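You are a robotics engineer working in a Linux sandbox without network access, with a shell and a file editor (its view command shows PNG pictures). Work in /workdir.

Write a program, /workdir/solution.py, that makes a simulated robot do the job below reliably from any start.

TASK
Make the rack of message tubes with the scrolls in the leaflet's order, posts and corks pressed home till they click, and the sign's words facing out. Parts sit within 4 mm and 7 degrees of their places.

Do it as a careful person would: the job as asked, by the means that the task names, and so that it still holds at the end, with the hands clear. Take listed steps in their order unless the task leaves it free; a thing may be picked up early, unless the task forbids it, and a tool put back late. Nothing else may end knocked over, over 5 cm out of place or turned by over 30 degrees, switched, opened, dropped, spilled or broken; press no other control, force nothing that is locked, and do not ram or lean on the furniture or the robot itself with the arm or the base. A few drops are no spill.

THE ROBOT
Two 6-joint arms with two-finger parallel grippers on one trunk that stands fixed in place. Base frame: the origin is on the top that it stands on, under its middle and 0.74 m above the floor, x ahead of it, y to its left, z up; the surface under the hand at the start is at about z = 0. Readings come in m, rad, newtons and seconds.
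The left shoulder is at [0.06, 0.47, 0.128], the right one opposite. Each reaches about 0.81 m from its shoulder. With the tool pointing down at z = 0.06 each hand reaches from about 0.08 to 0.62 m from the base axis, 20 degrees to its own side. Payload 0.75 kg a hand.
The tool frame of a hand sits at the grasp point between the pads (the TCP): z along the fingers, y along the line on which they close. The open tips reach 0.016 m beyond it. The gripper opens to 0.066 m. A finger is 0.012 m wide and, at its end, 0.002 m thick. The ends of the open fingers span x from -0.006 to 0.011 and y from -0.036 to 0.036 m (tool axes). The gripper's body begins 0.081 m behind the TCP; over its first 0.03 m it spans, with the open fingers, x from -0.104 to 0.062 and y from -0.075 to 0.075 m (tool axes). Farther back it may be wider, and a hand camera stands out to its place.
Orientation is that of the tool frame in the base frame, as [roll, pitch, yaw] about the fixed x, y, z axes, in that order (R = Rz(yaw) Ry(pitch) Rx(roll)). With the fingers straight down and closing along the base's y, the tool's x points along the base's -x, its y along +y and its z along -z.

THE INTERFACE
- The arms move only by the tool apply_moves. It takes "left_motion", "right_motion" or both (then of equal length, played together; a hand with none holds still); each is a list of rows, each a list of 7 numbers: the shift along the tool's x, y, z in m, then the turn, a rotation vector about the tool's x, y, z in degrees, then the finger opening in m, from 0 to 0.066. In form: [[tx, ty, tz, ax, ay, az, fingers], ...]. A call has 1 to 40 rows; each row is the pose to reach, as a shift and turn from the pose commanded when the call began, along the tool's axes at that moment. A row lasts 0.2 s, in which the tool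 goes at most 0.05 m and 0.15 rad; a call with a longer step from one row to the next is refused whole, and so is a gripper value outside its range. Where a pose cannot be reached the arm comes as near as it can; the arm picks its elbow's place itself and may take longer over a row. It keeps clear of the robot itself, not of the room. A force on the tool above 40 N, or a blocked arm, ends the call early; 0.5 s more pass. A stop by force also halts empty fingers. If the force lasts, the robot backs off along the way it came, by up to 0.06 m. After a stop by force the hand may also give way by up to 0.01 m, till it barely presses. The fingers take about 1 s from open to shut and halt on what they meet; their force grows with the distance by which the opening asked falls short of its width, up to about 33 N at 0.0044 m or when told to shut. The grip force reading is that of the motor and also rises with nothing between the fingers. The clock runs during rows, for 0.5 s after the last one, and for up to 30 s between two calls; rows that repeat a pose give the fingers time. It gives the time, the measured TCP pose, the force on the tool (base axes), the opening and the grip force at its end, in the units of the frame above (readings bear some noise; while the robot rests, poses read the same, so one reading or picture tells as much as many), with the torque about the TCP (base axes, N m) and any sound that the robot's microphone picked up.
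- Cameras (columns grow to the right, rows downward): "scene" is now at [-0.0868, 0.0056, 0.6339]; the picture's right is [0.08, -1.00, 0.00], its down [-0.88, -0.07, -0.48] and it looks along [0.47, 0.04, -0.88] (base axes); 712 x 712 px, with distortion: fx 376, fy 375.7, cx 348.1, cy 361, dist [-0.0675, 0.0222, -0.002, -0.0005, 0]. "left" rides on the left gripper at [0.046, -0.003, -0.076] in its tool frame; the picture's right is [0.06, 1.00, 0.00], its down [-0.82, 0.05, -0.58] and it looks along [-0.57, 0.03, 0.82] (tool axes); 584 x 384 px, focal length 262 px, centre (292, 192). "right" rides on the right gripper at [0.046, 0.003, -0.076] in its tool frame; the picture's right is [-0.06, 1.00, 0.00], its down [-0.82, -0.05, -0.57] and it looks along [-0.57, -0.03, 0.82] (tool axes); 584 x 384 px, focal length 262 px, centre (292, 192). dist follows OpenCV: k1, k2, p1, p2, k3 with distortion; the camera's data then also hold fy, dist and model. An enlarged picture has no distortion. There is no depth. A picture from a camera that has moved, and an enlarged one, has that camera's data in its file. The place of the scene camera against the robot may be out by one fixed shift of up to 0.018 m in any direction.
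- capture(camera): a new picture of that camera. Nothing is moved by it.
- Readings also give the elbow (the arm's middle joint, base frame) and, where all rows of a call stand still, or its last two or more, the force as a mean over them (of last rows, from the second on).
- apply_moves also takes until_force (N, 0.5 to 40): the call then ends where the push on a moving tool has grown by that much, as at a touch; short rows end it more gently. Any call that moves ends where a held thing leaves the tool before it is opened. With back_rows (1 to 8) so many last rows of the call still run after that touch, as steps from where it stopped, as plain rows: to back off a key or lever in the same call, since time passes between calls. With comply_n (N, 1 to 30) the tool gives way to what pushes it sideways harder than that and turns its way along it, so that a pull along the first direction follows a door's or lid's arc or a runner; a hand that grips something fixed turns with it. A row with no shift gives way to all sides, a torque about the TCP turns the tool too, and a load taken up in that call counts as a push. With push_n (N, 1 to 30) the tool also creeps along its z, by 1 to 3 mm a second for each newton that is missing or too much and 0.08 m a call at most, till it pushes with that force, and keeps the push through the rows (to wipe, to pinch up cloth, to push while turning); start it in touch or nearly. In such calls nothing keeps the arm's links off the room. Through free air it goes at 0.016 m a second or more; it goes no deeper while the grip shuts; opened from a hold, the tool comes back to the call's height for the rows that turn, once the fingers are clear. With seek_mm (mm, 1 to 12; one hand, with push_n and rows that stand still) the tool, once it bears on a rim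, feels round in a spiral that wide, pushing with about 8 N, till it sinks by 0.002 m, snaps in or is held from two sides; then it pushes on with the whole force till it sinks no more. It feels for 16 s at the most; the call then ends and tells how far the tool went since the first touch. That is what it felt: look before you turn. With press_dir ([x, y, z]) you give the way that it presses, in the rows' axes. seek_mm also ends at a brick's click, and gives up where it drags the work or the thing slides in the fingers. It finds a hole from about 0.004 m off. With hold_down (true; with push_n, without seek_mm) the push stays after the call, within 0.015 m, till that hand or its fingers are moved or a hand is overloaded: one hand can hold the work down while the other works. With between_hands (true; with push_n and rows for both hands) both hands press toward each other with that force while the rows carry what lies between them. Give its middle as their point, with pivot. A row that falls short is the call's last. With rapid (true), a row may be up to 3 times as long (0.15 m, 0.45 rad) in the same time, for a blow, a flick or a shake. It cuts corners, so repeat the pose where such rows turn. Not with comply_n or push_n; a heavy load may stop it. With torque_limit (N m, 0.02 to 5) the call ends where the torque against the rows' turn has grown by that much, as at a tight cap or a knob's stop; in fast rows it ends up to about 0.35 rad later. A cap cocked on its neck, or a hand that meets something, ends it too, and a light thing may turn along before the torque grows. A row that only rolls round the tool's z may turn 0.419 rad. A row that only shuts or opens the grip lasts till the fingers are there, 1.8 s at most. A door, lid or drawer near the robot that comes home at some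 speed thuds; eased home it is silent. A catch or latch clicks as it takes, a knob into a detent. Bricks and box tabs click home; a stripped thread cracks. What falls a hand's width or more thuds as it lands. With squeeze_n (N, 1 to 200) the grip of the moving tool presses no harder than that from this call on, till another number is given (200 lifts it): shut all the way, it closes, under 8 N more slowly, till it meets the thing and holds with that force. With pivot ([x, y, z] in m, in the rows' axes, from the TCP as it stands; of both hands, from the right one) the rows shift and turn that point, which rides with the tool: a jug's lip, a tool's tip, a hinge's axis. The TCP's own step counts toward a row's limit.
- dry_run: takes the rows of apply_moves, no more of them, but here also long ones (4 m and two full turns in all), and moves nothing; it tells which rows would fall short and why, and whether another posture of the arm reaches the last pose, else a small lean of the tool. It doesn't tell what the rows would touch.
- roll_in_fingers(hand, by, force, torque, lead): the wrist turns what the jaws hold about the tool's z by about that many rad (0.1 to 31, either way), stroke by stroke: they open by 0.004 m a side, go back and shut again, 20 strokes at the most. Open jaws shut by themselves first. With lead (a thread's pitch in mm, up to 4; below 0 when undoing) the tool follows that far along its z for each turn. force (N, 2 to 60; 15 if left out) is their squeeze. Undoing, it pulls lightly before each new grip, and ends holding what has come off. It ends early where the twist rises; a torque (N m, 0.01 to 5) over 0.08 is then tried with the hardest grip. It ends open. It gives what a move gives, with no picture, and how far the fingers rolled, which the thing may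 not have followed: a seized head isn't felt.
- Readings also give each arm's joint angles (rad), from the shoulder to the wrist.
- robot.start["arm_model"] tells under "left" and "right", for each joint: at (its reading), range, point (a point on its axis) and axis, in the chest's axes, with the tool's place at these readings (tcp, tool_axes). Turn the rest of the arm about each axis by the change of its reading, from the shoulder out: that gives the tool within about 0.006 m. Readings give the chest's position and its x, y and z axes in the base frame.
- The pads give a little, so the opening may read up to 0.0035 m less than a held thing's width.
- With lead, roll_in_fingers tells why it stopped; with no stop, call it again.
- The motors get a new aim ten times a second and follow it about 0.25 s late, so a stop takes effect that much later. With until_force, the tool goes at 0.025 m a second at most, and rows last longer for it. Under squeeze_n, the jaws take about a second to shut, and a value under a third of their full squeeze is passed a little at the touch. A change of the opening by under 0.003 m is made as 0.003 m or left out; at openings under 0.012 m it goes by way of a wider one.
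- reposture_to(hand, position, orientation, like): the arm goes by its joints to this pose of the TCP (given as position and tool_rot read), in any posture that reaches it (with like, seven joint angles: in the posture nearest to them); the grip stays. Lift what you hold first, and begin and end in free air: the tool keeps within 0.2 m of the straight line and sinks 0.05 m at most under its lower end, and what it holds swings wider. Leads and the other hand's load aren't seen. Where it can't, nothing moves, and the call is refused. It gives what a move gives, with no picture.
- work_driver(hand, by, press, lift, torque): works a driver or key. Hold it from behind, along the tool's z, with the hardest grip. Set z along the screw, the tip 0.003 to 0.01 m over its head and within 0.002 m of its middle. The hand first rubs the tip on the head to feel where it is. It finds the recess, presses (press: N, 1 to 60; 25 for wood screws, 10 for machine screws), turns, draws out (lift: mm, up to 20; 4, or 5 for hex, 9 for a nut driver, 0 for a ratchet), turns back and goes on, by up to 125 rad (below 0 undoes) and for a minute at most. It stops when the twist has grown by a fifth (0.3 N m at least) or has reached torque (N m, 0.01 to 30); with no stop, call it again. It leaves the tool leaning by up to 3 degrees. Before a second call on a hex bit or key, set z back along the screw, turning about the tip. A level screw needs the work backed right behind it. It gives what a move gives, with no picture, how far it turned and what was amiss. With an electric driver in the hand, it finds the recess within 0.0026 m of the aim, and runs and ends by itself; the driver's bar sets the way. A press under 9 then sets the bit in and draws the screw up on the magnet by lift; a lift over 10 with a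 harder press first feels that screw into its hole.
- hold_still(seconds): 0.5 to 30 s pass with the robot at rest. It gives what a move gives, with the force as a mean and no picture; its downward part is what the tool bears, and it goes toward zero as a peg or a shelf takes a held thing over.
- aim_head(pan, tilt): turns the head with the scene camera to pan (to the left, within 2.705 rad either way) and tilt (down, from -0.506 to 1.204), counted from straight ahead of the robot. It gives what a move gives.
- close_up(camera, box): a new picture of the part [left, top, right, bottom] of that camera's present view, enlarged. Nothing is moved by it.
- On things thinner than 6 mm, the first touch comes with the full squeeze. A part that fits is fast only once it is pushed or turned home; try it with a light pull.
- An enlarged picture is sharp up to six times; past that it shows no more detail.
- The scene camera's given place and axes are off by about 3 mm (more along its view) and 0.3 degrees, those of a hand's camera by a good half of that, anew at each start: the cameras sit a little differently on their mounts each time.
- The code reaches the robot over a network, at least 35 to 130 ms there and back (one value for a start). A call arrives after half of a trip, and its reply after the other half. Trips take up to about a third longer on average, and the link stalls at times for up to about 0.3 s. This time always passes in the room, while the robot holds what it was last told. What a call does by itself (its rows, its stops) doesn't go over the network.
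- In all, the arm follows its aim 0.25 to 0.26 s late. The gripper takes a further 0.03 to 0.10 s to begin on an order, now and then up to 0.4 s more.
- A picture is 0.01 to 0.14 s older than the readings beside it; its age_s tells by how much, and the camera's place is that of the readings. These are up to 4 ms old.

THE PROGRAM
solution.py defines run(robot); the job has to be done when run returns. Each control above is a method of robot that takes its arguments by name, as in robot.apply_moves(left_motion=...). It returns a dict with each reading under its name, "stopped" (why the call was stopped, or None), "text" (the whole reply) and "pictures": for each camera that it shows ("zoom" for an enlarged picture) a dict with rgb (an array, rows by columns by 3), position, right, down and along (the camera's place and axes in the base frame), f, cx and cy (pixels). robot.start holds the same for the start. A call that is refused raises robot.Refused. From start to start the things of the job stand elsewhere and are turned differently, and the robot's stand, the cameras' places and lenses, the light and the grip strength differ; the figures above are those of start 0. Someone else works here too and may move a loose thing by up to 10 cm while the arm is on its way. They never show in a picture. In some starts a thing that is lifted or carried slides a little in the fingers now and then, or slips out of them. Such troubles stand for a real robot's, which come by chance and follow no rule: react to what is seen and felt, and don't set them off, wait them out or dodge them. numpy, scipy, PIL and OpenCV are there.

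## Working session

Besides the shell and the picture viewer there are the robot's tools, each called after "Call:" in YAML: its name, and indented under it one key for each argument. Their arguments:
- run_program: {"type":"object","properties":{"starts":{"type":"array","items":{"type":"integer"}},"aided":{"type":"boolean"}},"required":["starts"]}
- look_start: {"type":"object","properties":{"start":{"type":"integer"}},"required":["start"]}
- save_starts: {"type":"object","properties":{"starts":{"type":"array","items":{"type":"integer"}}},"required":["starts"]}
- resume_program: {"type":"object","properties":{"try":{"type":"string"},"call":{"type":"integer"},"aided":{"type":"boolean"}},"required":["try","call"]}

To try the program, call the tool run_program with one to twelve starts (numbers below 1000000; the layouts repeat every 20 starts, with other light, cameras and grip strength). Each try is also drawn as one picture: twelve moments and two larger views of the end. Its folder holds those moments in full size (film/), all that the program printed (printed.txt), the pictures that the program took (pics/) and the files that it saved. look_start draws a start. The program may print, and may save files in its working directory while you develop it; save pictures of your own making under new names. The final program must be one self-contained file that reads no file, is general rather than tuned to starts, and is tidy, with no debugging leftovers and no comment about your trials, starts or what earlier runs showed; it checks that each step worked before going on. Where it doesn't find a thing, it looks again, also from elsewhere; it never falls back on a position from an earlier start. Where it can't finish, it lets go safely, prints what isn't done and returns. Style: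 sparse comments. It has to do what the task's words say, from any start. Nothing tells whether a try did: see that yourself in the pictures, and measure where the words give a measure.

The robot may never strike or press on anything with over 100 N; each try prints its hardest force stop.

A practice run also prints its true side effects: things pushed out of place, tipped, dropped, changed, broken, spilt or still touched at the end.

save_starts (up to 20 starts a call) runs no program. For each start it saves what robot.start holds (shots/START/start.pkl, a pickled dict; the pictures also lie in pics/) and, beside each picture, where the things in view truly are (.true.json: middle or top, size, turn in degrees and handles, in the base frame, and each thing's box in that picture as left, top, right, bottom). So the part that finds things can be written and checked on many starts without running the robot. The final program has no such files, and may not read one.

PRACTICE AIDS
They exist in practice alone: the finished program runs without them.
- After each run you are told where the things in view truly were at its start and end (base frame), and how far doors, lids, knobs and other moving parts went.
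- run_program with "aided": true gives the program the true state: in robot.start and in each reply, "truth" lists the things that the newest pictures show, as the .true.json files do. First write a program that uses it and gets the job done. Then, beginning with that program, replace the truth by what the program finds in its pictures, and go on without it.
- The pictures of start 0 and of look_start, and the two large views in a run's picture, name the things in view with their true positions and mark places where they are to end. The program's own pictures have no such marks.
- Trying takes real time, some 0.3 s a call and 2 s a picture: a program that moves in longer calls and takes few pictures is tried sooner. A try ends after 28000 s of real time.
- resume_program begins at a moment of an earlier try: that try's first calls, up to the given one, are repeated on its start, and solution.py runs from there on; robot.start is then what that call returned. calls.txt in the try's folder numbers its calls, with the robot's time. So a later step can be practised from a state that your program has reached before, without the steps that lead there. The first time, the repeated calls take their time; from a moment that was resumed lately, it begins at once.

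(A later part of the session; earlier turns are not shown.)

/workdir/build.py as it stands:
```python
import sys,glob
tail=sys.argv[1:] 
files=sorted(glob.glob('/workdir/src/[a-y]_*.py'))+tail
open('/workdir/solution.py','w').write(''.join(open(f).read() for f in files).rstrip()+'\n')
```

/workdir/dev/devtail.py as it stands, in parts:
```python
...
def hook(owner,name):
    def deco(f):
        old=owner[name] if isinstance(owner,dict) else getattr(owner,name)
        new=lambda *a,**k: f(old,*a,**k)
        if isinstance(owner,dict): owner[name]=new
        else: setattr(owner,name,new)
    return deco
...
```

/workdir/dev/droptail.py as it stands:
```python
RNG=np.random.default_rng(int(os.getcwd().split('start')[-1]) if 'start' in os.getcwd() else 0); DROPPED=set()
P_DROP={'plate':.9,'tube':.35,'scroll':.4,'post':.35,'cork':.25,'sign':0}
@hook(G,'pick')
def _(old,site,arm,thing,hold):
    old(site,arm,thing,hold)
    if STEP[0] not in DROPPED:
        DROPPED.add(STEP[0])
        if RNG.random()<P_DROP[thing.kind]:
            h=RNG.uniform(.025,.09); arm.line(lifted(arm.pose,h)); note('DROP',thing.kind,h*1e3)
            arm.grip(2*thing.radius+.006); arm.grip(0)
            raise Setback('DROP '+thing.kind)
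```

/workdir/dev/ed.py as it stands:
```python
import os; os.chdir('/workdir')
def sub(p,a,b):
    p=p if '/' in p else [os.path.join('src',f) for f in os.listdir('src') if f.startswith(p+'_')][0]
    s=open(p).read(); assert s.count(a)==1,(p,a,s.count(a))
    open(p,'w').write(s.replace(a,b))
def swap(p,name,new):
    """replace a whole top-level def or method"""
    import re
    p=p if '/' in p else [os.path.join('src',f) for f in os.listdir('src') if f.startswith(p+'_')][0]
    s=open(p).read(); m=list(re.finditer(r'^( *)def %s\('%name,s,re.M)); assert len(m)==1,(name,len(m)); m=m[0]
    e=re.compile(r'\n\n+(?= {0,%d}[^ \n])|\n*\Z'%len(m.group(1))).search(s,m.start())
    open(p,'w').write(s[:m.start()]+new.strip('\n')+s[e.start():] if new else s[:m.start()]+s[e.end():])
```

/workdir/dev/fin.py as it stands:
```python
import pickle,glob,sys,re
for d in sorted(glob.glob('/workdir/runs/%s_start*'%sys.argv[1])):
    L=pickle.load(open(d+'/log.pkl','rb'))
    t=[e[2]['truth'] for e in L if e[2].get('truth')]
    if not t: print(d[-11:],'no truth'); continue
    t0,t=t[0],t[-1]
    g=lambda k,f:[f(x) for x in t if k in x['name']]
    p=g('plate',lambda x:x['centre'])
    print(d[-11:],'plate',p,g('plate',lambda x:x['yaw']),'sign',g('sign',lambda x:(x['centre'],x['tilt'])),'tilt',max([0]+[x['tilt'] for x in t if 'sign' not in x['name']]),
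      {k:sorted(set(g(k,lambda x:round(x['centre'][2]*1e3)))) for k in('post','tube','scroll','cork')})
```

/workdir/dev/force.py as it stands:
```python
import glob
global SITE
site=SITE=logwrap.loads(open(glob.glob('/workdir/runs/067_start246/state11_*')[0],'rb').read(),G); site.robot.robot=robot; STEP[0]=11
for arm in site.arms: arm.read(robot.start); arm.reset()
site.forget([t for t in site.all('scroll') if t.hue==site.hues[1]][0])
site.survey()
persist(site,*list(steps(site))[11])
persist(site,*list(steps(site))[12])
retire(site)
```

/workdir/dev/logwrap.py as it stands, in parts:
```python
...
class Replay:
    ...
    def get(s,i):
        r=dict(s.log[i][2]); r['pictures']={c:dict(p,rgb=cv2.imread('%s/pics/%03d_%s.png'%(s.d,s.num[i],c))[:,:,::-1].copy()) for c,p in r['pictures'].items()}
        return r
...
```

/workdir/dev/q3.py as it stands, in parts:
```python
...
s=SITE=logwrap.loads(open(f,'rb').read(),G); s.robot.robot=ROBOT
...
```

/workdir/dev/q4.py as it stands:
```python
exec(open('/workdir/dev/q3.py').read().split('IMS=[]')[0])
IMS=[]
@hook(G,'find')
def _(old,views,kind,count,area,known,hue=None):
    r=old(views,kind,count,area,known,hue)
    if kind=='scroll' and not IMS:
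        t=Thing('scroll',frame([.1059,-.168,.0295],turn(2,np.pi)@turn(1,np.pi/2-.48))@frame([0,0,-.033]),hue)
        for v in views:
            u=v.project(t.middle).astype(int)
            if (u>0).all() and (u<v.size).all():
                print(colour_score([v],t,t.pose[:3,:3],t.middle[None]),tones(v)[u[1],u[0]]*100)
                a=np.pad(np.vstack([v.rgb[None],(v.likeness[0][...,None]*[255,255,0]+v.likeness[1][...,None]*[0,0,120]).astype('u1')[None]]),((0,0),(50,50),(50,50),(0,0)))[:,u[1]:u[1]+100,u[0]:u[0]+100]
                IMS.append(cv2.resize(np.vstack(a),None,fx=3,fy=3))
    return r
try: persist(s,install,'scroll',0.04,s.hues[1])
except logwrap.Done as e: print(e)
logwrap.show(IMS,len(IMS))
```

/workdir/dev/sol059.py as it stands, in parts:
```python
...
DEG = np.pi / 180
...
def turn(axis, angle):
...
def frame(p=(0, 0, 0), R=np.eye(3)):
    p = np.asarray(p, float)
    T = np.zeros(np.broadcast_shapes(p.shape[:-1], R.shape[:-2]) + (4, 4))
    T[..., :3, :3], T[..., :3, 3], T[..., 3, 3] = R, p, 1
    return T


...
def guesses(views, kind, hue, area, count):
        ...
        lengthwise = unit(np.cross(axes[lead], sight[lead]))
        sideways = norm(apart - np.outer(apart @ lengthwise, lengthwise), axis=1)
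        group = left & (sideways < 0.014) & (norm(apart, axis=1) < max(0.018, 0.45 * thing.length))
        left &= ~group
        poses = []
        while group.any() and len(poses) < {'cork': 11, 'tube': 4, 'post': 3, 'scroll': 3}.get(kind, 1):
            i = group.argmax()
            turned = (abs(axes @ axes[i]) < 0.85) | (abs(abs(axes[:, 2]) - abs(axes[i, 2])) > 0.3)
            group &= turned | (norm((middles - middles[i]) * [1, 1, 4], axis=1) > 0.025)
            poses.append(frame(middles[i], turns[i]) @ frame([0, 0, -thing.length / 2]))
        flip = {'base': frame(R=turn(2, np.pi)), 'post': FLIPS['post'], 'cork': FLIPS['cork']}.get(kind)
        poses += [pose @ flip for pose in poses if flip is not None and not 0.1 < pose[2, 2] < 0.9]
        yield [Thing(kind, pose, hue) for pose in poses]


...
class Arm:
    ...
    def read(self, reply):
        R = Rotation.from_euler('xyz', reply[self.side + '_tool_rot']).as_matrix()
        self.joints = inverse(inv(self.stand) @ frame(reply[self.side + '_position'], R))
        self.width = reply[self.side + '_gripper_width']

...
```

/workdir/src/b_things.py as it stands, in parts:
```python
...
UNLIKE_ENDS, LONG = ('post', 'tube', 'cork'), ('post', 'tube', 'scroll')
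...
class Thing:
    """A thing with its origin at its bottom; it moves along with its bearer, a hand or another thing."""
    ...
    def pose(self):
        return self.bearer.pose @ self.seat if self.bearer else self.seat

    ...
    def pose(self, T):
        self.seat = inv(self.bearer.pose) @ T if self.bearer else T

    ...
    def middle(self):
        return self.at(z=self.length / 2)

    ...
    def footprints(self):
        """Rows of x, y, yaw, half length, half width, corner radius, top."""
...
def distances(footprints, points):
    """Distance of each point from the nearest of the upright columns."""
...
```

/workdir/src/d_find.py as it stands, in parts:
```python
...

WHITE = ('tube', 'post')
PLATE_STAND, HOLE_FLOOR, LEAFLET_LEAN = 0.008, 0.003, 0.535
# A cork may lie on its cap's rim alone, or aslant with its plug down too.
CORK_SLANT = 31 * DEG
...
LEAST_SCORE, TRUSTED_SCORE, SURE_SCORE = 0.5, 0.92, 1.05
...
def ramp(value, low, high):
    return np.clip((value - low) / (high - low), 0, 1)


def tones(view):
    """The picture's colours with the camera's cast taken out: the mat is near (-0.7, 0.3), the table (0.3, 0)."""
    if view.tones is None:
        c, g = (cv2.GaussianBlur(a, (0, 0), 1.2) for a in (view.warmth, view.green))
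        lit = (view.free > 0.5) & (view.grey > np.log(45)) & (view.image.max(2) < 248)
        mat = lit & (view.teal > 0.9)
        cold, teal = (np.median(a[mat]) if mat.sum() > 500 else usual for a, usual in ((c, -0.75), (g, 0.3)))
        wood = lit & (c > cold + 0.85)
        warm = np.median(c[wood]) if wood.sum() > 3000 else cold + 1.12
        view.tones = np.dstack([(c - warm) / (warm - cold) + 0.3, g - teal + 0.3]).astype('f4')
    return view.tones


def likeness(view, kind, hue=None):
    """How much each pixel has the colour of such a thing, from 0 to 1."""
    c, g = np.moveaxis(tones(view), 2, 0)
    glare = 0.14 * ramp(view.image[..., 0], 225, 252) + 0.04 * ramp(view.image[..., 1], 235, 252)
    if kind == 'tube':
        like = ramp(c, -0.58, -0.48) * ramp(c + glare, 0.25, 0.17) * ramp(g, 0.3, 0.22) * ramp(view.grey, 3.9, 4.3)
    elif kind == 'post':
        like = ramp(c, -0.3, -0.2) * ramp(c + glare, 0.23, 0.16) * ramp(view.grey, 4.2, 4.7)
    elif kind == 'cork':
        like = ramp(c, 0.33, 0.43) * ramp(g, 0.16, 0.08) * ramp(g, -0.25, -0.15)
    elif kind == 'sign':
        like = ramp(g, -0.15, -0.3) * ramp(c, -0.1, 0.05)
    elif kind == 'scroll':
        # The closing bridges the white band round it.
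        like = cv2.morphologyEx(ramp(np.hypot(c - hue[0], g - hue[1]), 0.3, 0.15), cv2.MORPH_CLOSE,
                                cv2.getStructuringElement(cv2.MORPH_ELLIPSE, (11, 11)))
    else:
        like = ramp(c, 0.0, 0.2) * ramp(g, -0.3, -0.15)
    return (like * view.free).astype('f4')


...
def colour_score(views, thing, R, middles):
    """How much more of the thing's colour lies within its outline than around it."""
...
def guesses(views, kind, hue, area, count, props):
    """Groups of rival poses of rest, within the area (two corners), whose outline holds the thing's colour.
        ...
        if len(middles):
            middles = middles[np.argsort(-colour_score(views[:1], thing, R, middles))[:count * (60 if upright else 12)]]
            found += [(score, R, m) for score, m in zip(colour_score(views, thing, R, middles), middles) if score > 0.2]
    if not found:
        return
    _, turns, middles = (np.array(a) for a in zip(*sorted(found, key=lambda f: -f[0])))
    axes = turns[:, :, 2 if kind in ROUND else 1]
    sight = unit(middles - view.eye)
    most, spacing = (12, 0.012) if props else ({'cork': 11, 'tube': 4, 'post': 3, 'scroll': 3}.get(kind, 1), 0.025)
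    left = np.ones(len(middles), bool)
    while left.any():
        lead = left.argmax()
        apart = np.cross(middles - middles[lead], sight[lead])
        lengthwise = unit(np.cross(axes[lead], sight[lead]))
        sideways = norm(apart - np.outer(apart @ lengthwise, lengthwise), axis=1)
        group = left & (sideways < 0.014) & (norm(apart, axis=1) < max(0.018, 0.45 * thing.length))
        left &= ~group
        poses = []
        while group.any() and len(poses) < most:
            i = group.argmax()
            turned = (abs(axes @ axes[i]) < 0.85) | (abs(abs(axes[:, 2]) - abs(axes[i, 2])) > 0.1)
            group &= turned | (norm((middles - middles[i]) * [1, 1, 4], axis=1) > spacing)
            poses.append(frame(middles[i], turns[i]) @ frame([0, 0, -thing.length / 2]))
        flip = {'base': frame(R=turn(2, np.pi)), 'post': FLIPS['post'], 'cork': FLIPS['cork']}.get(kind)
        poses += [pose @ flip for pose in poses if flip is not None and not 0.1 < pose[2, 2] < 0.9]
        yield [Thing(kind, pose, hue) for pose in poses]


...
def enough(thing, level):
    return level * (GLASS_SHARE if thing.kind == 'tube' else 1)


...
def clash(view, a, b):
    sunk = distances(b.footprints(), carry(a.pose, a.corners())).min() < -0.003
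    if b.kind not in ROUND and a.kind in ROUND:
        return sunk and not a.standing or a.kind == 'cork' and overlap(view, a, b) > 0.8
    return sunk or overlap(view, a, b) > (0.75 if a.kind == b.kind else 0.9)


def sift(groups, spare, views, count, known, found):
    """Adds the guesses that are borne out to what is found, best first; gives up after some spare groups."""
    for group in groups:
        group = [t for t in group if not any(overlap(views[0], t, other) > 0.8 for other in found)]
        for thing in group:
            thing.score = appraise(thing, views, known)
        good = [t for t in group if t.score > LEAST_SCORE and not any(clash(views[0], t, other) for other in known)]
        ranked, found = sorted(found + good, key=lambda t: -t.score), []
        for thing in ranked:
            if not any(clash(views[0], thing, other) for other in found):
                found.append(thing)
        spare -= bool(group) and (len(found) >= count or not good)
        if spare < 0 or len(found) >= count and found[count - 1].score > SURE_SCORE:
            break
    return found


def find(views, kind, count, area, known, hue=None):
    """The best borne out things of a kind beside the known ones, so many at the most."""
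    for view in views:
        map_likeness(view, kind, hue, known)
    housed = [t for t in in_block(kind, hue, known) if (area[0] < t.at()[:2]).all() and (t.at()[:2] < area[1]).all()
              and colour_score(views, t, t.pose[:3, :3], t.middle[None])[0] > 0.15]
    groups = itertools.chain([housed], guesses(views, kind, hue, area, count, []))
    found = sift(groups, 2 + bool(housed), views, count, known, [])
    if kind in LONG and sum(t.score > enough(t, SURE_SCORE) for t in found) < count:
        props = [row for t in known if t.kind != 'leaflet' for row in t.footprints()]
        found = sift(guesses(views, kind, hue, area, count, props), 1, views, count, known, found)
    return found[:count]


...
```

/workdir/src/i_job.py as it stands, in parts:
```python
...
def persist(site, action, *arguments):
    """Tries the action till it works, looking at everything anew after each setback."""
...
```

```bash
cd /workdir; python3 - <<'E'
exec(open('/workdir/dev/ed.py').read())
sub('d','''        # The closing bridges the white band round it.
        like = cv2.morphologyEx(ramp(np.hypot(c - hue[0], g - hue[1]), 0.3, 0.15), cv2.MORPH_CLOSE,
                                cv2.getStructuringElement(cv2.MORPH_ELLIPSE, (11, 11)))
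''','''        leeway = max(0.45, norm(np.subtract(hue, [MAT_TONE, TABLE_TONE]), axis=1).min())
        like = ramp(np.hypot(c - hue[0], g - hue[1]) / leeway, 0.66, 0.36)
        # The closing bridges the white band round it.
        like = cv2.morphologyEx(like, cv2.MORPH_CLOSE, cv2.getStructuringElement(cv2.MORPH_ELLIPSE, (11, 11)))
''')
sub('d','''WHITE = ('tube', 'post')
''','''WHITE = ('tube', 'post')
MAT_TONE, TABLE_TONE = (-0.7, 0.3), (0.3, 0)
''')
sub('d','''"""The picture's colours with the camera's cast taken out: the mat is near (-0.7, 0.3), the table (0.3, 0)."""''','''"""The picture's warmth and greenness, with the camera's cast taken out by those of the mat and the table."""''')
sub('d','''(c - warm) / (warm - cold) + 0.3, g - teal + 0.3]''','''(c - warm) / (warm - cold) + TABLE_TONE[0], g - teal + MAT_TONE[1]]''')
E
python3 build.py dev/devtail.py; python3 dev/q3.py | sort -k1,1 | head -30; python3 dev/q4.py
```

```text
  guess [  72.1 -166.    46. ] [ -0.5  -0.  100. ] [15.8]    appraise scroll [  71.8 -165.5   45.8] [ -0.5   0.  100. ] 0.35 0.27 0.16 2
  guess [  81.  -157.    16.5] [100.   0.   0.] [30.1]    appraise scroll [  87.  -153.7   16.4] [ 99.4 -10.9  -0. ] 0.57 0.45 0.25 2
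  guess [  84.  -166.    35.5] [100.   0.   0.] [35.8]    appraise scroll [  85.1 -166.3   43. ] [96.5 -6.  25.5] 0.44 0.32 0.36 2
  guess [  84.  -166.    36.9] [-64.4 -37.2  66.9] [60.9]    appraise scroll [  77.1 -165.6   37.3] [-59.4 -40.4  69.5] 0.67 0.47 0.52 2
  guess [  84.  -166.    36.9] [-71.8  19.2  66.9] [34.9]    appraise scroll [  88.3 -172.8   36.8] [-66.8  25.   70.1] 0.48 0.35 0.38 2
  guess [  84. -166.   43.] [  0.   0. 100.] [27.5]    appraise scroll [  89.7 -162.3   43. ] [ -0.  -0. 100.] 0.44 0.36 0.17 1
  guess [  87.  -166.    35.5] [100.   0.   0.] [41.2]    appraise scroll [  89.8 -165.6   32.6] [99.6  2.  -9.1] 0.62 0.40 0.45 1
  guess [  90. -163.   43.] [  0.   0. 100.] [39.9]    appraise scroll [  89.6 -162.3   43. ] [ -0.  -0. 100.] 0.52 0.30 0.44 2
  guess [  93.  -160.    23.2] [ 94.5 -25.3  20.8] [38.9]    appraise scroll [  93.8 -157.7   22. ] [ 95.6 -24.4  16.1] 0.51 0.38 0.38 2
  guess [  93.  -169.    36.9] [ 37.2 -64.4  66.9] [44.3]    appraise scroll [  96.5 -167.8   36.3] [ 42.1 -64.1  64.2] 0.55 0.41 0.38 2
  guess [  93. -169.   33.] [-81.9  21.9  53. ] [65.1]    appraise scroll [  91.1 -169.4   30.7] [-89.    7.   45.1] 0.65 0.38 0.65 1
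  guess [  93. -169.   33.] [73.4 42.4 53. ] [37.6]    appraise scroll [  85.  -172.4   32.2] [73.8 43.6 51.6] 0.69 0.64 0.22 1
  guess [  96.  -166.    35.5] [-100.    0.    0.] [43.3]    appraise scroll [  97.7 -165.3   40.1] [-97.2 -17.7  15.2] 0.67 0.49 0.47 2
  guess [  96.  -166.    36.9] [ 71.8 -19.2  66.9] [38.3]    appraise scroll [  91.2 -163.    35.5] [ 73.5 -24.1  63.4] 0.39 0.30 0.29 2
  guess [  96.  -169.    36.9] [-71.8 -19.2  66.9] [71.9]    appraise scroll [  98.1 -170.4   38.4] [-70.3 -15.7  69.4] 0.58 0.43 0.41 2
  guess [  96.  -172.    16.5] [100.   0.   0.] [34.6]    appraise scroll [  90.  -177.1   16.5] [97.6 21.8 -0. ] 0.86 0.70 0.33 1
  guess [  99.  -163.    28.4] [ 89.6 -24.   37.5] [37.5]    appraise scroll [  95.9 -163.8   30.3] [ 86.  -28.5  42.5] 0.40 0.30 0.32 2
  guess [  99.  -169.    28.4] [89.6 24.  37.5] [36.7]    appraise scroll [ 100.5 -170.4   27.1] [87.3 36.  32.8] 0.72 0.55 0.46 1
  guess [  99. -160.   33.] [81.9 21.9 53. ] [34.3]    appraise scroll [  94.2 -165.    34.9] [77.6 22.5 58.9] 0.28 0.26 0.15 2
  guess [  99. -163.   33.] [-81.9 -21.9  53. ] [68.5]    appraise scroll [ 104.  -167.3   32.1] [-87.4  -0.7  48.6] 1.00 0.80 0.53 2
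  guess [  99. -166.   33.] [ 73.4 -42.4  53. ] [46.]    appraise scroll [  96.9 -163.7   32.8] [ 79.1 -32.1  52.1] 0.36 0.24 0.37 2
  guess [ 102.  -169.    35.5] [-100.    0.    0.] [42.9]    appraise scroll [ 100.2 -169.    37.5] [-98.8  14.5   6.1] 0.48 0.33 0.30 1
  guess [ 102.  -175.    16.5] [96.6 25.9  0. ] [42.2]    appraise scroll [ 102.7 -175.1   16.5] [96.4 26.5 -0. ] 1.07 0.82 0.50 1
  guess [ 108.  -157.    16.5] [100.   0.   0.] [41.7]    appraise scroll [ 114.5 -156.7   16.6] [100.   0.   0.] 0.52 0.42 0.22 2
  guess [ 117.  -169.    28.4] [89.6 24.  37.5] [40.8]    appraise scroll [ 111.9 -167.9   26.5] [88.4 34.2 31.8] 0.69 0.52 0.44 1
  guess [ 120.  -163.    28.4] [-89.6 -24.   37.5] [38.6]    appraise scroll [ 126.2 -163.5   27.3] [-93.9 -10.   33. ] 0.58 0.49 0.30 1
  guess [ 126.  -163.    23.2] [-94.5 -25.3  20.8] [38.9]    appraise scroll [ 122.5 -166.5   23.1] [-96.4 -17.   20.2] 0.81 0.61 0.53 1
  guess [ 126.  -169.    23.2] [-97.8   0.   20.8] [48.1]    appraise scroll [ 124.  -167.    21.9] [-97.4 -15.2  16.8] 0.74 0.54 0.51 1
  guess [ 135.  -166.    16.5] [96.6 25.9  0. ] [57.5]    appraise scroll [ 129.9 -167.8   15.9] [96.9 22.9 -9.4] 0.83 0.57 0.51 1
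 [ -4.3  43. ]
setback: DROP scroll
[0.9] [85.7 33.1]
[0.] [ 4.  -5.6]
[0.] [21.7 -1. ]
[0.] [ 9.8 -2.4]
[0.4] [65.6 29.1]
(654, 'apply_moves')
```

View /workdir/v/a.png

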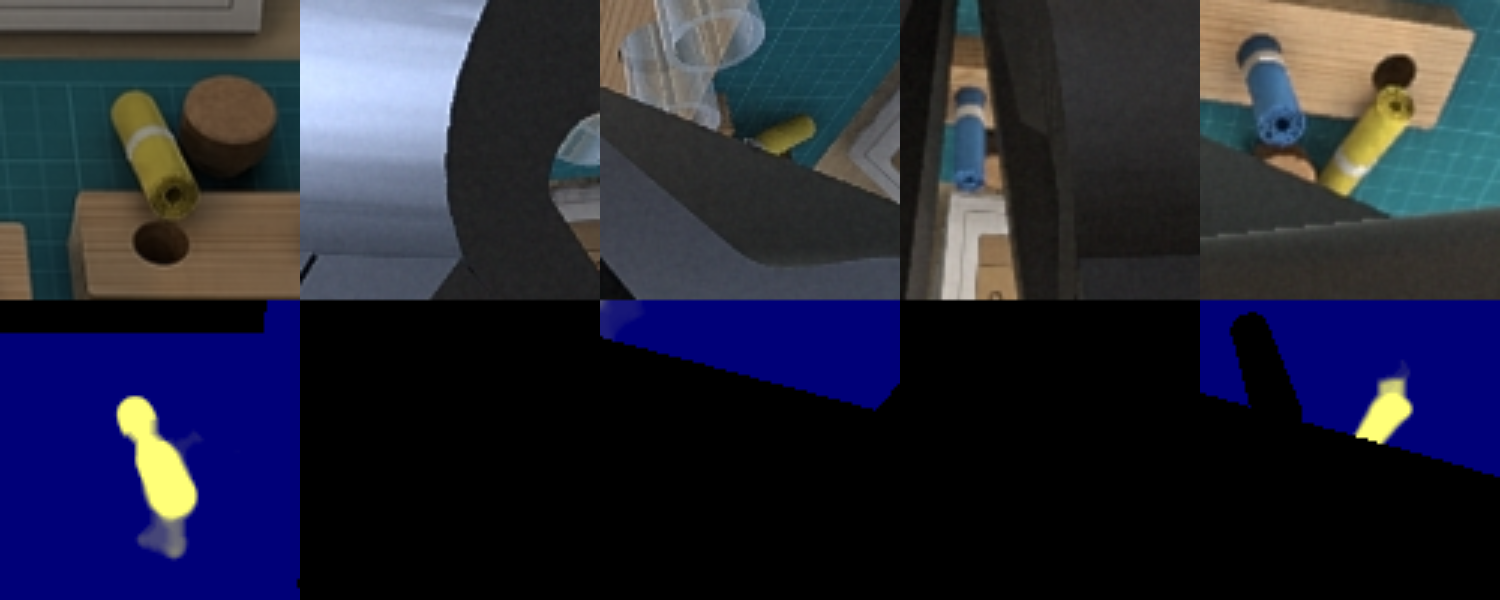

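```bash
cd /workdir; cat > dev/q5.py <<'E'
exec(open('/workdir/dev/q3.py').read().split('IMS=[]')[0])
IMS=[]
@hook(G,'find')
def _(old,views,kind,count,area,known,hue=None):
    r=old(views,kind,count,area,known,hue)
    if kind=='scroll' and not IMS:
        IMS.append(1)
        props = [row for t in known if t.kind != 'leaflet' for row in t.footprints()]
        for s_,h in ((22,.0284),(32,.033),(28,.0295)):
          for x in (.102,.105,.108):
            t=Thing('scroll',frame([x,-.168,h],turn(2,np.pi)@turn(1,np.pi/2-s_*DEG))@frame([0,0,-.033]),hue); R=t.pose[:3,:3]
            spine = t.middle[None,None] + np.outer(np.linspace(0, t.length / 2, 6), R[:, 2])
            print(s_,x,colour_score(views[:1],t,R,t.middle[None])*100,colour_score(views,t,R,t.middle[None])*100,distances(props,spine)*1e3)
    return r
try: persist(s,install,'scroll',0.04,s.hues[1])
except logwrap.Done as e: print(e)
E
python3 dev/q5.py
```

```text
setback: DROP scroll
22 0.102 [70.7] [68.8] [[11.7  5.6  1.3  3.8  6.2  8.7]]
22 0.105 [73.6] [72.9] [[14.7  8.6  2.8  3.8  6.2  8.7]]
22 0.108 [69.7] [70.] [[14.3 11.6  5.7  3.8  6.2  8.7]]
32 0.102 [87.6] [86.7] [[11.8  7.6  8.  11.4 14.9 18.4]]
32 0.105 [79.8] [79.5] [[14.8 10.2  8.7 11.4 14.9 18.4]]
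32 0.108 [63.7] [64.5] [[14.6 12.9 10.3 11.5 14.9 18.4]]
28 0.102 [82.5] [81.2] [[11.7  5.9  3.6  6.7  9.8 12.9]]
28 0.105 [88.4] [88.2] [[14.7  8.9  4.8  6.7  9.8 12.9]]
28 0.108 [79.6] [80.1] [[14.3 11.9  7.1  6.8  9.8 12.9]]
(654, 'apply_moves')
```

```bash
cd /workdir; python3 - <<'E'
exec(open('/workdir/dev/ed.py').read())
sub('d','''        ranked, found = sorted(found + good, key=lambda t: -t.score), []
        for thing in ranked:
            if not any(clash(views[0], thing, other) for other in found):
                found.append(thing)
''','''        found = unrivalled(views[0], found + good)
''')
sub('d','''def sift(''','''def unrivalled(view, things):
    """The things that don't clash with a better one, best first."""
    kept = []
    for thing in sorted(things, key=lambda t: -t.score):
        if not any(clash(view, thing, other) for other in kept):
            kept.append(thing)
    return kept


def sift(''')
sub('d',''' what is found, best first; gives''',''' what is found; gives''')
sub('d','''    if kind in LONG and sum(t.score > enough(t, SURE_SCORE) for t in found) < count:
        props = [row for t in known if t.kind != 'leaflet' for row in t.footprints()]
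        found = sift(guesses(views, kind, hue, area, count, props), 1, views, count, known, found)
''','''    sure = [t for t in found if t.score > enough(t, SURE_SCORE)]
    if kind in LONG and len(sure) < count:
        props = [row for t in known if t.kind != 'leaflet' for row in t.footprints()]
        found += sift(guesses(views, kind, hue, area, count, props), 1, views, count, known, sure)
''')
sub('d','''    return found[:count]''','''    return unrivalled(views[0], found)[:count]''')
sub('d','''    most, spacing = (12, 0.012) if props else ({'cork': 11, 'tube': 4, 'post': 3, 'scroll': 3}.get(kind, 1), 0.025)
''','''    most = 6 if props else {'cork': 11, 'tube': 4, 'post': 3, 'scroll': 3}.get(kind, 1)
''')
sub('d','> spacing)','> 0.025)')
E
python3 build.py dev/devtail.py; python3 dev/q3.py
```

```text
setback: DROP scroll
  guess [  72.1 -166.    46. ] [ -0.5  -0.  100. ] [15.8]    appraise scroll [  71.8 -165.5   45.8] [ -0.5   0.  100. ] 0.35 0.27 0.16 2
  guess [ 135.  -166.    16.5] [96.6 25.9  0. ] [57.5]    appraise scroll [ 129.9 -167.8   15.9] [96.9 22.9 -9.4] 0.83 0.57 0.51 1
  guess [ 102.  -175.    16.5] [96.6 25.9  0. ] [42.2]    appraise scroll [ 102.7 -175.1   16.5] [96.4 26.5 -0. ] 1.07 0.82 0.50 1
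  guess [  84. -166.   43.] [  0.   0. 100.] [27.5]    appraise scroll [  89.7 -162.3   43. ] [ -0.  -0. 100.] 0.44 0.36 0.17 1
  guess [  96.  -172.    16.5] [100.   0.   0.] [34.6]    appraise scroll [  90.  -177.1   16.5] [97.6 21.8 -0. ] 0.86 0.70 0.33 1
  guess [  90.  -169.    36.9] [-71.8  19.2  66.9] [88.3]    appraise scroll [  91.8 -168.3   36.9] [-74.8  10.5  65.5] 1.27 0.88 0.89 1
  guess [ 105. -166.   33.] [-84.8   0.   53. ] [81.7]    appraise scroll [ 104.2 -167.7   31.2] [-88.2  -1.6  47.1] 1.30 0.92 0.88 1
  guess [ 108.  -169.    28.4] [-92.7   0.   37.5] [73.4]    appraise scroll [ 104.  -167.4   31.8] [-87.8  -1.   47.9] 1.29 0.91 0.87 1
  guess [ 117.  -163.    35.5] [-96.6 -25.9   0. ] [53.8]    appraise scroll [ 116.6 -162.5   35.4] [-96.7 -25.5  -0.2] 0.83 0.57 0.53 1
  guess [ 126.  -169.    23.2] [-97.8   0.   20.8] [48.1]    appraise scroll [ 124.  -167.    21.9] [-97.4 -15.2  16.8] 0.74 0.54 0.51 1
  guess [  87.  -166.    35.5] [100.   0.   0.] [41.2]    appraise scroll [  89.8 -165.6   32.6] [99.6  2.  -9.1] 0.62 0.40 0.45 1
(654, 'apply_moves')
[[ 34.3 -38.9]
 [ 94.9  34.7]
 [ -4.3  43. ]
 [-58.9   2.8]
 [-10.7 -41.8]]
```

```bash
cd /workdir; mv dev/force.py dev/force.old; python3 build.py dev/devtail.py dev/droptail.py
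```

```text
(no output)
```

Call:
run_program:
  starts: [260,261,262,263,264,268]
  aided: true

```text
start 260: the program ran to its end; ended at 1235 s after 890 calls; force stops 0; side effects: none; picture: runs/070_start260/film.png
truly, at the start (base frame, m): rack top plate middle [0.27, 0.015, 0.021], turned -90.0 degrees; message tube middle [0.475, 0.343, 0.053], turned 100.0 degrees; pink message scroll middle [0.437, -0.292, 0.046], turned -90.0 degrees; message tube middle [0.507, 0.474, 0.012], turned -176.0 degrees; yellow message scroll middle [0.437, -0.151, 0.046], turned -90.0 degrees; message tube middle [0.396, 0.298, 0.053], turned 178.0 degrees; green message scroll middle [0.437, -0.339, 0.046], turned -90.0 degrees; message tube middle [0.509, 0.118, 0.053], turned 161.0 degrees; blue message scroll middle [0.437, -0.198, 0.046], turned -90.0 degrees; message tube middle [0.481, 0.172, 0.053], turned -111.0 degrees; purple message scroll middle [0.437, -0.245, 0.046], turned -90.0 degrees; rack sign middle [0.27, -0.225, 0.025], turned -90.0 degrees; rack post middle [0.185, 0.107, 0.011], turned -71.0 degrees; rack post middle [0.27, 0.388, 0.019], turned 162.0 degrees; cork stopper middle [0.389, 0.345, 0.021], turned -18.0 degrees; cork stopper middle [0.514, 0.279, 0.021], turned 39.0 degrees
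truly, at the end (base frame, m): rack top plate middle [0.391, 0.016, 0.069], turned -90.0 degrees; message tube middle [0.39, -0.064, 0.063], turned 59.0 degrees; pink message scroll middle [0.391, 0.095, 0.057], turned 61.0 degrees; message tube middle [0.39, 0.095, 0.063], turned 5.0 degrees; yellow message scroll middle [0.389, 0.058, 0.057], turned -59.0 degrees; message tube middle [0.392, -0.025, 0.063], turned 158.0 degrees; green message scroll middle [0.391, 0.017, 0.057], turned 68.0 degrees; message tube middle [0.39, 0.056, 0.063], turned 132.0 degrees; blue message scroll middle [0.393, -0.024, 0.057], turned -56.0 degrees; message tube middle [0.391, 0.016, 0.063], turned -136.0 degrees; purple message scroll middle [0.39, -0.064, 0.057], turned -81.0 degrees; rack sign middle [0.357, 0.015, 0.035], turned -90.0 degrees; rack post middle [0.39, 0.125, 0.051], turned -36.0 degrees; rack post middle [0.391, -0.095, 0.051], turned 125.0 degrees; cork stopper middle [0.39, 0.056, 0.107], turned -68.0 degrees; cork stopper middle [0.39, 0.095, 0.107], turned 19.0 degrees
setback: DROP plate
setback: DROP tube
setback: DROP tube
setback: DROP scroll
setback: DROP cork

start 261: the program ran to its end; ended at 1613 s after 1129 calls; force stops 0; side effects: none; picture: runs/070_start261/film.png
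truly, at the start (base frame, m): rack top plate middle [0.27, 0.015, 0.021], turned -90.0 degrees; message tube middle [0.371, 0.306, 0.053], turned -169.0 degrees; pink message scroll middle [0.437, -0.292, 0.046], turned -90.0 degrees; message tube middle [0.489, 0.397, 0.053], turned 82.0 degrees; yellow message scroll middle [0.437, -0.151, 0.046], turned -90.0 degrees; message tube middle [0.351, 0.247, 0.053], turned 26.0 degrees; green message scroll middle [0.437, -0.339, 0.046], turned -90.0 degrees; message tube middle [0.483, 0.153, 0.053], turned 164.0 degrees; blue message scroll middle [0.437, -0.198, 0.046], turned -90.0 degrees; message tube middle [0.5, 0.091, 0.053], turned 12.0 degrees; purple message scroll middle [0.437, -0.245, 0.046], turned -90.0 degrees; rack sign middle [0.27, -0.225, 0.025], turned -90.0 degrees; rack post middle [0.277, 0.167, 0.019], turned 40.0 degrees; rack post middle [0.268, 0.213, 0.019], turned 153.0 degrees; cork stopper middle [0.501, 0.347, 0.021], turned 47.0 degrees; cork stopper middle [0.351, 0.386, 0.021], turned 54.0 degrees
truly, at the end (base frame, m): rack top plate middle [0.389, 0.015, 0.069], turned -90.0 degrees; message tube middle [0.39, 0.055, 0.063], turned 154.0 degrees; pink message scroll middle [0.392, 0.097, 0.057], turned 60.0 degrees; message tube middle [0.389, -0.065, 0.063], turned 32.0 degrees; yellow message scroll middle [0.392, 0.054, 0.057], turned -33.0 degrees; message tube middle [0.389, 0.015, 0.063], turned -15.0 degrees; green message scroll middle [0.391, 0.014, 0.057], turned -46.0 degrees; message tube middle [0.388, -0.025, 0.063], turned 144.0 degrees; blue message scroll middle [0.388, -0.027, 0.057], turned -50.0 degrees; message tube middle [0.389, 0.095, 0.063],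 turned -9.0 degrees; purple message scroll middle [0.39, -0.066, 0.057], turned -35.0 degrees; rack sign middle [0.355, 0.016, 0.035], turned -90.0 degrees; rack post middle [0.388, -0.095, 0.051], turned 67.0 degrees; rack post middle [0.389, 0.125, 0.051], turned 33.0 degrees; cork stopper middle [0.389, 0.095, 0.107], turned 5.0 degrees; cork stopper middle [0.389, -0.065, 0.107], turned -123.0 degrees
setback: DROP post
setback: DROP cork
setback: DROP plate
setback: DROP tube
setback: DROP scroll
setback: DROP scroll
setback: the cork is not where it was
setback: DROP cork
setback: no cork is to be seen

start 262: the program ran to its end; ended at 1377 s after 913 calls; force stops 0; side effects: none; picture: runs/070_start262/film.png
truly, at the start (base frame, m): rack top plate middle [0.27, 0.015, 0.021], turned -90.0 degrees; message tube middle [0.393, 0.255, 0.053], turned 24.0 degrees; pink message scroll middle [0.437, -0.292, 0.046], turned -90.0 degrees; message tube middle [0.493, 0.249, 0.053], turned 39.0 degrees; yellow message scroll middle [0.437, -0.151, 0.046], turned -90.0 degrees; message tube middle [0.379, 0.465, 0.012], turned -1.0 degrees; green message scroll middle [0.437, -0.339, 0.046], turned -90.0 degrees; message tube middle [0.497, 0.142, 0.053], turned -62.0 degrees; blue message scroll middle [0.437, -0.198, 0.046], turned -90.0 degrees; message tube middle [0.483, -0.015, 0.053], turned -2.0 degrees; purple message scroll middle [0.437, -0.245, 0.046], turned -90.0 degrees; rack sign middle [0.27, -0.225, 0.025], turned -90.0 degrees; rack post middle [0.217, -0.036, 0.019], turned -6.0 degrees; rack post middle [0.192, 0.014, 0.014], turned -150.0 degrees; cork stopper middle [0.51, 0.402, 0.021], turned 40.0 degrees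; cork stopper middle [0.386, 0.334, 0.021], turned 17.0 degrees
truly, at the end (base frame, m): rack top plate middle [0.39, 0.016, 0.069], turned -90.0 degrees; message tube middle [0.389, -0.024, 0.063], turned -6.0 degrees; pink message scroll middle [0.389, 0.093, 0.057], turned 60.0 degrees; message tube middle [0.389, 0.016, 0.063], turned 1.0 degrees; yellow message scroll middle [0.388, 0.055, 0.057], turned -59.0 degrees; message tube middle [0.389, 0.095, 0.063], turned -173.0 degrees; green message scroll middle [0.389, 0.016, 0.057], turned -43.0 degrees; message tube middle [0.389, 0.056, 0.063], turned -82.0 degrees; blue message scroll middle [0.388, -0.023, 0.057], turned -114.0 degrees; message tube middle [0.39, -0.065, 0.063], turned -3.0 degrees; purple message scroll middle [0.39, -0.066, 0.057], turned -98.0 degrees; rack sign middle [0.356, 0.015, 0.035], turned -90.0 degrees; rack post middle [0.389, 0.125, 0.051], turned -95.0 degrees; rack post middle [0.39, -0.095, 0.051], turned 74.0 degrees; cork stopper middle [0.39, -0.065, 0.107], turned -48.0 degrees; cork stopper middle [0.389, 0.095, 0.107], turned -3.0 degrees
setback: DROP plate
setback: DROP tube
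setback: DROP tube
setback: DROP cork

start 263: the program ran to its end; ended at 1411 s after 1008 calls; force stops 0; side effects: none; picture: runs/070_start263/film.png
truly, at the start (base frame, m): rack top plate middle [0.27, 0.015, 0.021], turned -90.0 degrees; message tube middle [0.491, 0.413, 0.053], turned 81.0 degrees; pink message scroll middle [0.437, -0.292, 0.046], turned -90.0 degrees; message tube middle [0.584, 0.303, 0.012], turned 84.0 degrees; yellow message scroll middle [0.437, -0.151, 0.046], turned -90.0 degrees; message tube middle [0.325, 0.308, 0.053], turned -26.0 degrees; green message scroll middle [0.437, -0.339, 0.046], turned -90.0 degrees; message tube middle [0.49, 0.114, 0.053], turned -2.0 degrees; blue message scroll middle [0.437, -0.198, 0.046], turned -90.0 degrees; message tube middle [0.447, 0.119, 0.053], turned -109.0 degrees; purple message scroll middle [0.437, -0.245, 0.046], turned -90.0 degrees; rack sign middle [0.27, -0.225, 0.025], turned -90.0 degrees; rack post middle [0.214, 0.102, 0.019], turned -5.0 degrees; rack post middle [0.237, 0.319, 0.019], turned -140.0 degrees; cork stopper middle [0.346, 0.376, 0.021], turned -38.0 degrees; cork stopper middle [0.392, 0.29, 0.021], turned 95.0 degrees
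truly, at the end (base frame, m): rack top plate middle [0.39, 0.016, 0.069], turned -89.0 degrees; message tube middle [0.39, -0.064, 0.063], turned 32.0 degrees; pink message scroll middle [0.388, 0.095, 0.057], turned 63.0 degrees; message tube middle [0.389, 0.095, 0.063], turned -65.0 degrees; yellow message scroll middle [0.386, 0.056, 0.057], turned -60.0 degrees; message tube middle [0.39, -0.024, 0.063], turned -56.0 degrees; green message scroll middle [0.388, 0.016, 0.057], turned -50.0 degrees; message tube middle [0.389, 0.055, 0.063], turned -23.0 degrees; blue message scroll middle [0.389, -0.024, 0.057], turned 5.0 degrees; message tube middle [0.389, 0.016, 0.063], turned -134.0 degrees; purple message scroll middle [0.391, -0.065, 0.057], turned -38.0 degrees; rack sign middle [0.355, 0.016, 0.035], turned -89.0 degrees; rack post middle [0.39, -0.095, 0.051], turned 130.0 degrees; rack post middle [0.388, 0.125, 0.051], turned -76.0 degrees; cork stopper middle [0.389, 0.095, 0.107], turned -93.0 degrees; cork stopper middle [0.389, 0.055, 0.107], turned 47.0 degrees
setback: DROP post
setback: DROP post
setback: DROP plate
setback: DROP tube
setback: DROP scroll
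setback: DROP scroll
setback: DROP cork

start 264: the program ran to its end; ended at 1571 s after 1128 calls; force stops 0; side effects: none; picture: runs/070_start264/film.png
truly, at the start (base frame, m): rack top plate middle [0.27, 0.015, 0.021], turned -90.0 degrees; message tube middle [0.504, 0.314, 0.053], turned 117.0 degrees; pink message scroll middle [0.437, -0.292, 0.046], turned -90.0 degrees; message tube middle [0.507, 0.378, 0.053], turned 131.0 degrees; yellow message scroll middle [0.437, -0.151, 0.046], turned -90.0 degrees; message tube middle [0.371, 0.402, 0.053], turned 47.0 degrees; green message scroll middle [0.437, -0.339, 0.046], turned -90.0 degrees; message tube middle [0.364, 0.181, 0.053], turned 140.0 degrees; blue message scroll middle [0.437, -0.198, 0.046], turned -90.0 degrees; message tube middle [0.452, -0.049, 0.053], turned -169.0 degrees; purple message scroll middle [0.437, -0.245, 0.046], turned -90.0 degrees; rack sign middle [0.27, -0.225, 0.025], turned -90.0 degrees; rack post middle [0.17, 0.212, 0.009], turned 139.0 degrees; rack post middle [0.183, 0.287, 0.009], turned 159.0 degrees; cork stopper middle [0.479, 0.271, 0.021], turned 178.0 degrees; cork stopper middle [0.434, 0.431, 0.013], turned -179.0 degrees
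truly, at the end (base frame, m): rack top plate middle [0.388, 0.016, 0.069], turned -90.0 degrees; message tube middle [0.387, 0.056, 0.063], turned 77.0 degrees; pink message scroll middle [0.386, 0.094, 0.057], turned -43.0 degrees; message tube middle [0.387, -0.024, 0.063], turned 92.0 degrees; yellow message scroll middle [0.387, 0.057, 0.057], turned -38.0 degrees; message tube middle [0.387, 0.095, 0.063], turned 8.0 degrees; green message scroll middle [0.387, 0.016, 0.057], turned -46.0 degrees; message tube middle [0.387, 0.016, 0.063], turned 120.0 degrees; blue message scroll middle [0.387, -0.025, 0.057], turned -33.0 degrees; message tube middle [0.388, -0.064, 0.063], turned -168.0 degrees; purple message scroll middle [0.388, -0.065, 0.057], turned -48.0 degrees; rack sign middle [0.354, 0.015, 0.035], turned -90.0 degrees; rack post middle [0.387, -0.095, 0.051], turned 17.0 degrees; rack post middle [0.387, 0.125, 0.051], turned -123.0 degrees; cork stopper middle [0.387, 0.056, 0.107], turned 118.0 degrees; cork stopper middle [0.388, -0.064, 0.107], turned 122.0 degrees
setback: the post is not where it was
setback: DROP plate
setback: DROP tube
setback: DROP scroll
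setback: DROP scroll
setback: DROP scroll
setback: no room for the right hand with the sign

start 268: the program ran to its end; ended at 1518 s after 1030 calls; force stops 0; side effects: none; picture: runs/070_start268/film.png
truly, at the start (base frame, m): rack top plate middle [0.27, 0.015, 0.021], turned -90.0 degrees; message tube middle [0.364, 0.299, 0.053], turned -152.0 degrees; pink message scroll middle [0.437, -0.292, 0.046], turned -90.0 degrees; message tube middle [0.492, 0.341, 0.053], turned -101.0 degrees; yellow message scroll middle [0.437, -0.151, 0.046], turned -90.0 degrees; message tube middle [0.382, 0.467, 0.012], turned -6.0 degrees; green message scroll middle [0.437, -0.339, 0.046], turned -90.0 degrees; message tube middle [0.487, 0.138, 0.053], turned 112.0 degrees; blue message scroll middle [0.437, -0.198, 0.046], turned -90.0 degrees; message tube middle [0.492, -0.129, 0.053], turned 9.0 degrees; purple message scroll middle [0.437, -0.245, 0.046], turned -90.0 degrees; rack sign middle [0.27, -0.225, 0.025], turned -90.0 degrees; rack post middle [0.311, 0.176, 0.019], turned 49.0 degrees; rack post middle [0.282, 0.369, 0.019], turned -82.0 degrees; cork stopper middle [0.503, 0.395, 0.021], turned 39.0 degrees; cork stopper middle [0.504, 0.246, 0.021], turned 19.0 degrees
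truly, at the end (base frame, m): rack top plate middle [0.39, 0.015, 0.069], turned -90.0 degrees; message tube middle [0.389, 0.016, 0.063], turned 178.0 degrees; pink message scroll middle [0.389, 0.095, 0.057], turned 45.0 degrees; message tube middle [0.389, -0.025, 0.063], turned -141.0 degrees; yellow message scroll middle [0.387, 0.056, 0.057], turned -59.0 degrees; message tube middle [0.389, 0.096, 0.063], turned -139.0 degrees; green message scroll middle [0.389, 0.015, 0.057], turned -19.0 degrees; message tube middle [0.388, 0.056, 0.063], turned 92.0 degrees; blue message scroll middle [0.39, -0.025, 0.057], turned -53.0 degrees; message tube middle [0.389, -0.065, 0.063], turned 18.0 degrees; purple message scroll middle [0.389, -0.065, 0.057], turned -80.0 degrees; rack sign middle [0.355, 0.016, 0.035], turned -90.0 degrees; rack post middle [0.388, 0.125, 0.051], turned -104.0 degrees; rack post middle [0.389, -0.095, 0.051], turned 124.0 degrees; cork stopper middle [0.388, 0.056, 0.107], turned -10.0 degrees; cork stopper middle [0.389, 0.096, 0.107], turned -1.0 degrees
setback: DROP tube
setback: DROP scroll
setback: DROP scroll
setback: DROP cork
setback: DROP cork
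setback: no cork is to be seen
setback: DROP cork
```

```bash
cd /workdir; python3 dev/fin.py 070; grep -n -A14 'no room for the right' runs/070_start264/notes.txt | head -40; grep -n -B14 'no room for the right' runs/070_start264/notes.txt | head -40; python3 build.py; wc -l solution.py; awk 'length>120' solution.py | head
```

```text
70_start260 plate [[0.391, 0.016, 0.069]] [-90.0] sign [([0.357, 0.015, 0.035], 0)] tilt 0 {'post': [51], 'tube': [63], 'scroll': [57], 'cork': [107]}
70_start261 plate [[0.389, 0.015, 0.069]] [-90.0] sign [([0.355, 0.016, 0.035], 0)] tilt 0 {'post': [51], 'tube': [63], 'scroll': [57], 'cork': [107]}
70_start262 plate [[0.39, 0.016, 0.069]] [-90.0] sign [([0.356, 0.015, 0.035], 0)] tilt 0 {'post': [51], 'tube': [63], 'scroll': [57], 'cork': [107]}
70_start263 plate [[0.39, 0.016, 0.069]] [-89.0] sign [([0.355, 0.016, 0.035], 0)] tilt 0 {'post': [51], 'tube': [63], 'scroll': [57], 'cork': [107]}
70_start264 plate [[0.388, 0.016, 0.069]] [-90.0] sign [([0.354, 0.015, 0.035], 0)] tilt 0 {'post': [51], 'tube': [63], 'scroll': [57], 'cork': [107]}
70_start268 plate [[0.39, 0.015, 0.069]] [-90.0] sign [([0.355, 0.016, 0.035], 0)] tilt 0 {'post': [51], 'tube': [63], 'scroll': [57], 'cork': [107]}
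806:[981] SETBACK no room for the right hand with the sign
807-[981] RECOVER
808-[1019]   fit base r5 [ 0.   0.   0.2 -2.4 -5.9 -2. ] 0.768 
809-[1019]   fit tube block r5 [-0.1 -0.1  0.2 -0.3  0.   0.2] 0.914 
810-[1019]   fit scroll block r5 [-0.2 -0.3  0.1  0.   0.   0.1] 0.857 
811-[1019] SURVEY 
812-[1019] PLAN none sign
813:[1019] SETBACK no room for the right hand with the sign
814-[1023]   fit sign r4 [  0.1   0.3  -1.  -15.4   0.2  12.7] 0.75 
815-[1023]   fit sign r12 [  0.   -0.1   0.7 -45.3   6.4   1.4] 0.823 
816-[1026]   sink 2 [ 1.  -0.7  2.5 -5.4  2.9  0.6] push 4.1 snap
817-[1026] LETGO sign [ 0.   0.  -1.5]
818-[1028]   grip 12.5 12.7
819-[1029] PLAN sign cost 6.87 right from [-129.  -120.7   29. ] up 1.0 pitch 0 goal cpu 0.0
820-[1032]   fit sign r7 [ 0.5 -1.3 -0.1 -0.9 -2.8  0.7] 0.828 
821-[1034]   sink 0 [-0.5 -1.5  0.3 -4.3  3.8 -1.7] push -1.2 snap
822-[1035]   grip 0 3.8
823-[1040]   fit sign r4 [ 0.8  0.9 -0.  -6.7 -8.3 15.5] 0.433 
824-[1040]   fit sign r12 [  0.3   0.   -3.1 -55.3  -4.1  -3.5] 0.548 
825-[1040]   fit base r5 [ 0.2 -0.   0.2 -0.1 -1.3  1.8] 0.551 
826-[1040] ENTER sign right tilt 10
827-[1041]   peck [ 2.3 -1.2 -3.1 -2.9 -1.3 -7.5] push -2.4
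792-[970]   peck [ 0.8 -0.6 -0.3  1.8 -1.9  0. ] push 1.3
793-[971]   peck [ 1.2 -1.7  0.  -4.3  0.7 -2. ] push -0.1
794-[972]   peck [ 2.5 -0.2  1.5  7.  -5.7 -2.7] push 2.4
795-[973]   sink 1 [ 1.6  1.1  3.7  7.1 -4.8 -7.9] push 4.3 snap
796-[973] ENTERED 0
797-[977]   fit sign r4 [ 0.1 -0.4 -0.6 -7.5 -0.3 -3.7] 0.551 
798-[977]   fit sign r12 [ -0.2  -0.4   0.6 -65.3   3.8  -8.6] 0.669 
799-[977]   fit base r5 [-0.1 -0.   0.5  0.1 -1.   0.2] 0.571 
800-[977] ENTER sign right tilt 10
801-[978]   peck [ 0.  -1.6 -4.2 -4.2  2.9 -6.9] push -1.5
802-[979]   peck [ 1.  -1.4 -0.4 -0.4  3.3 -2.9] push 0.2
803-[980]   peck [ 1.1 -0.7  1.4  0.  -1.7 -4.7] push 1.1
804-[981]   sink 1 [ 0.6  1.7  2.9  5.2 -4.3  1.2] push 4.0 snap
805-[981] ENTERED 0
806:[981] SETBACK no room for the right hand with the sign
807-[981] RECOVER
808-[1019]   fit base r5 [ 0.   0.   0.2 -2.4 -5.9 -2. ] 0.768 
809-[1019]   fit tube block r5 [-0.1 -0.1  0.2 -0.3  0.   0.2] 0.914 
810-[1019]   fit scroll block r5 [-0.2 -0.3  0.1  0.   0.   0.1] 0.857 
811-[1019] SURVEY 
812-[1019] PLAN none sign
813:[1019] SETBACK no room for the right hand with the sign
2220 solution.py
```

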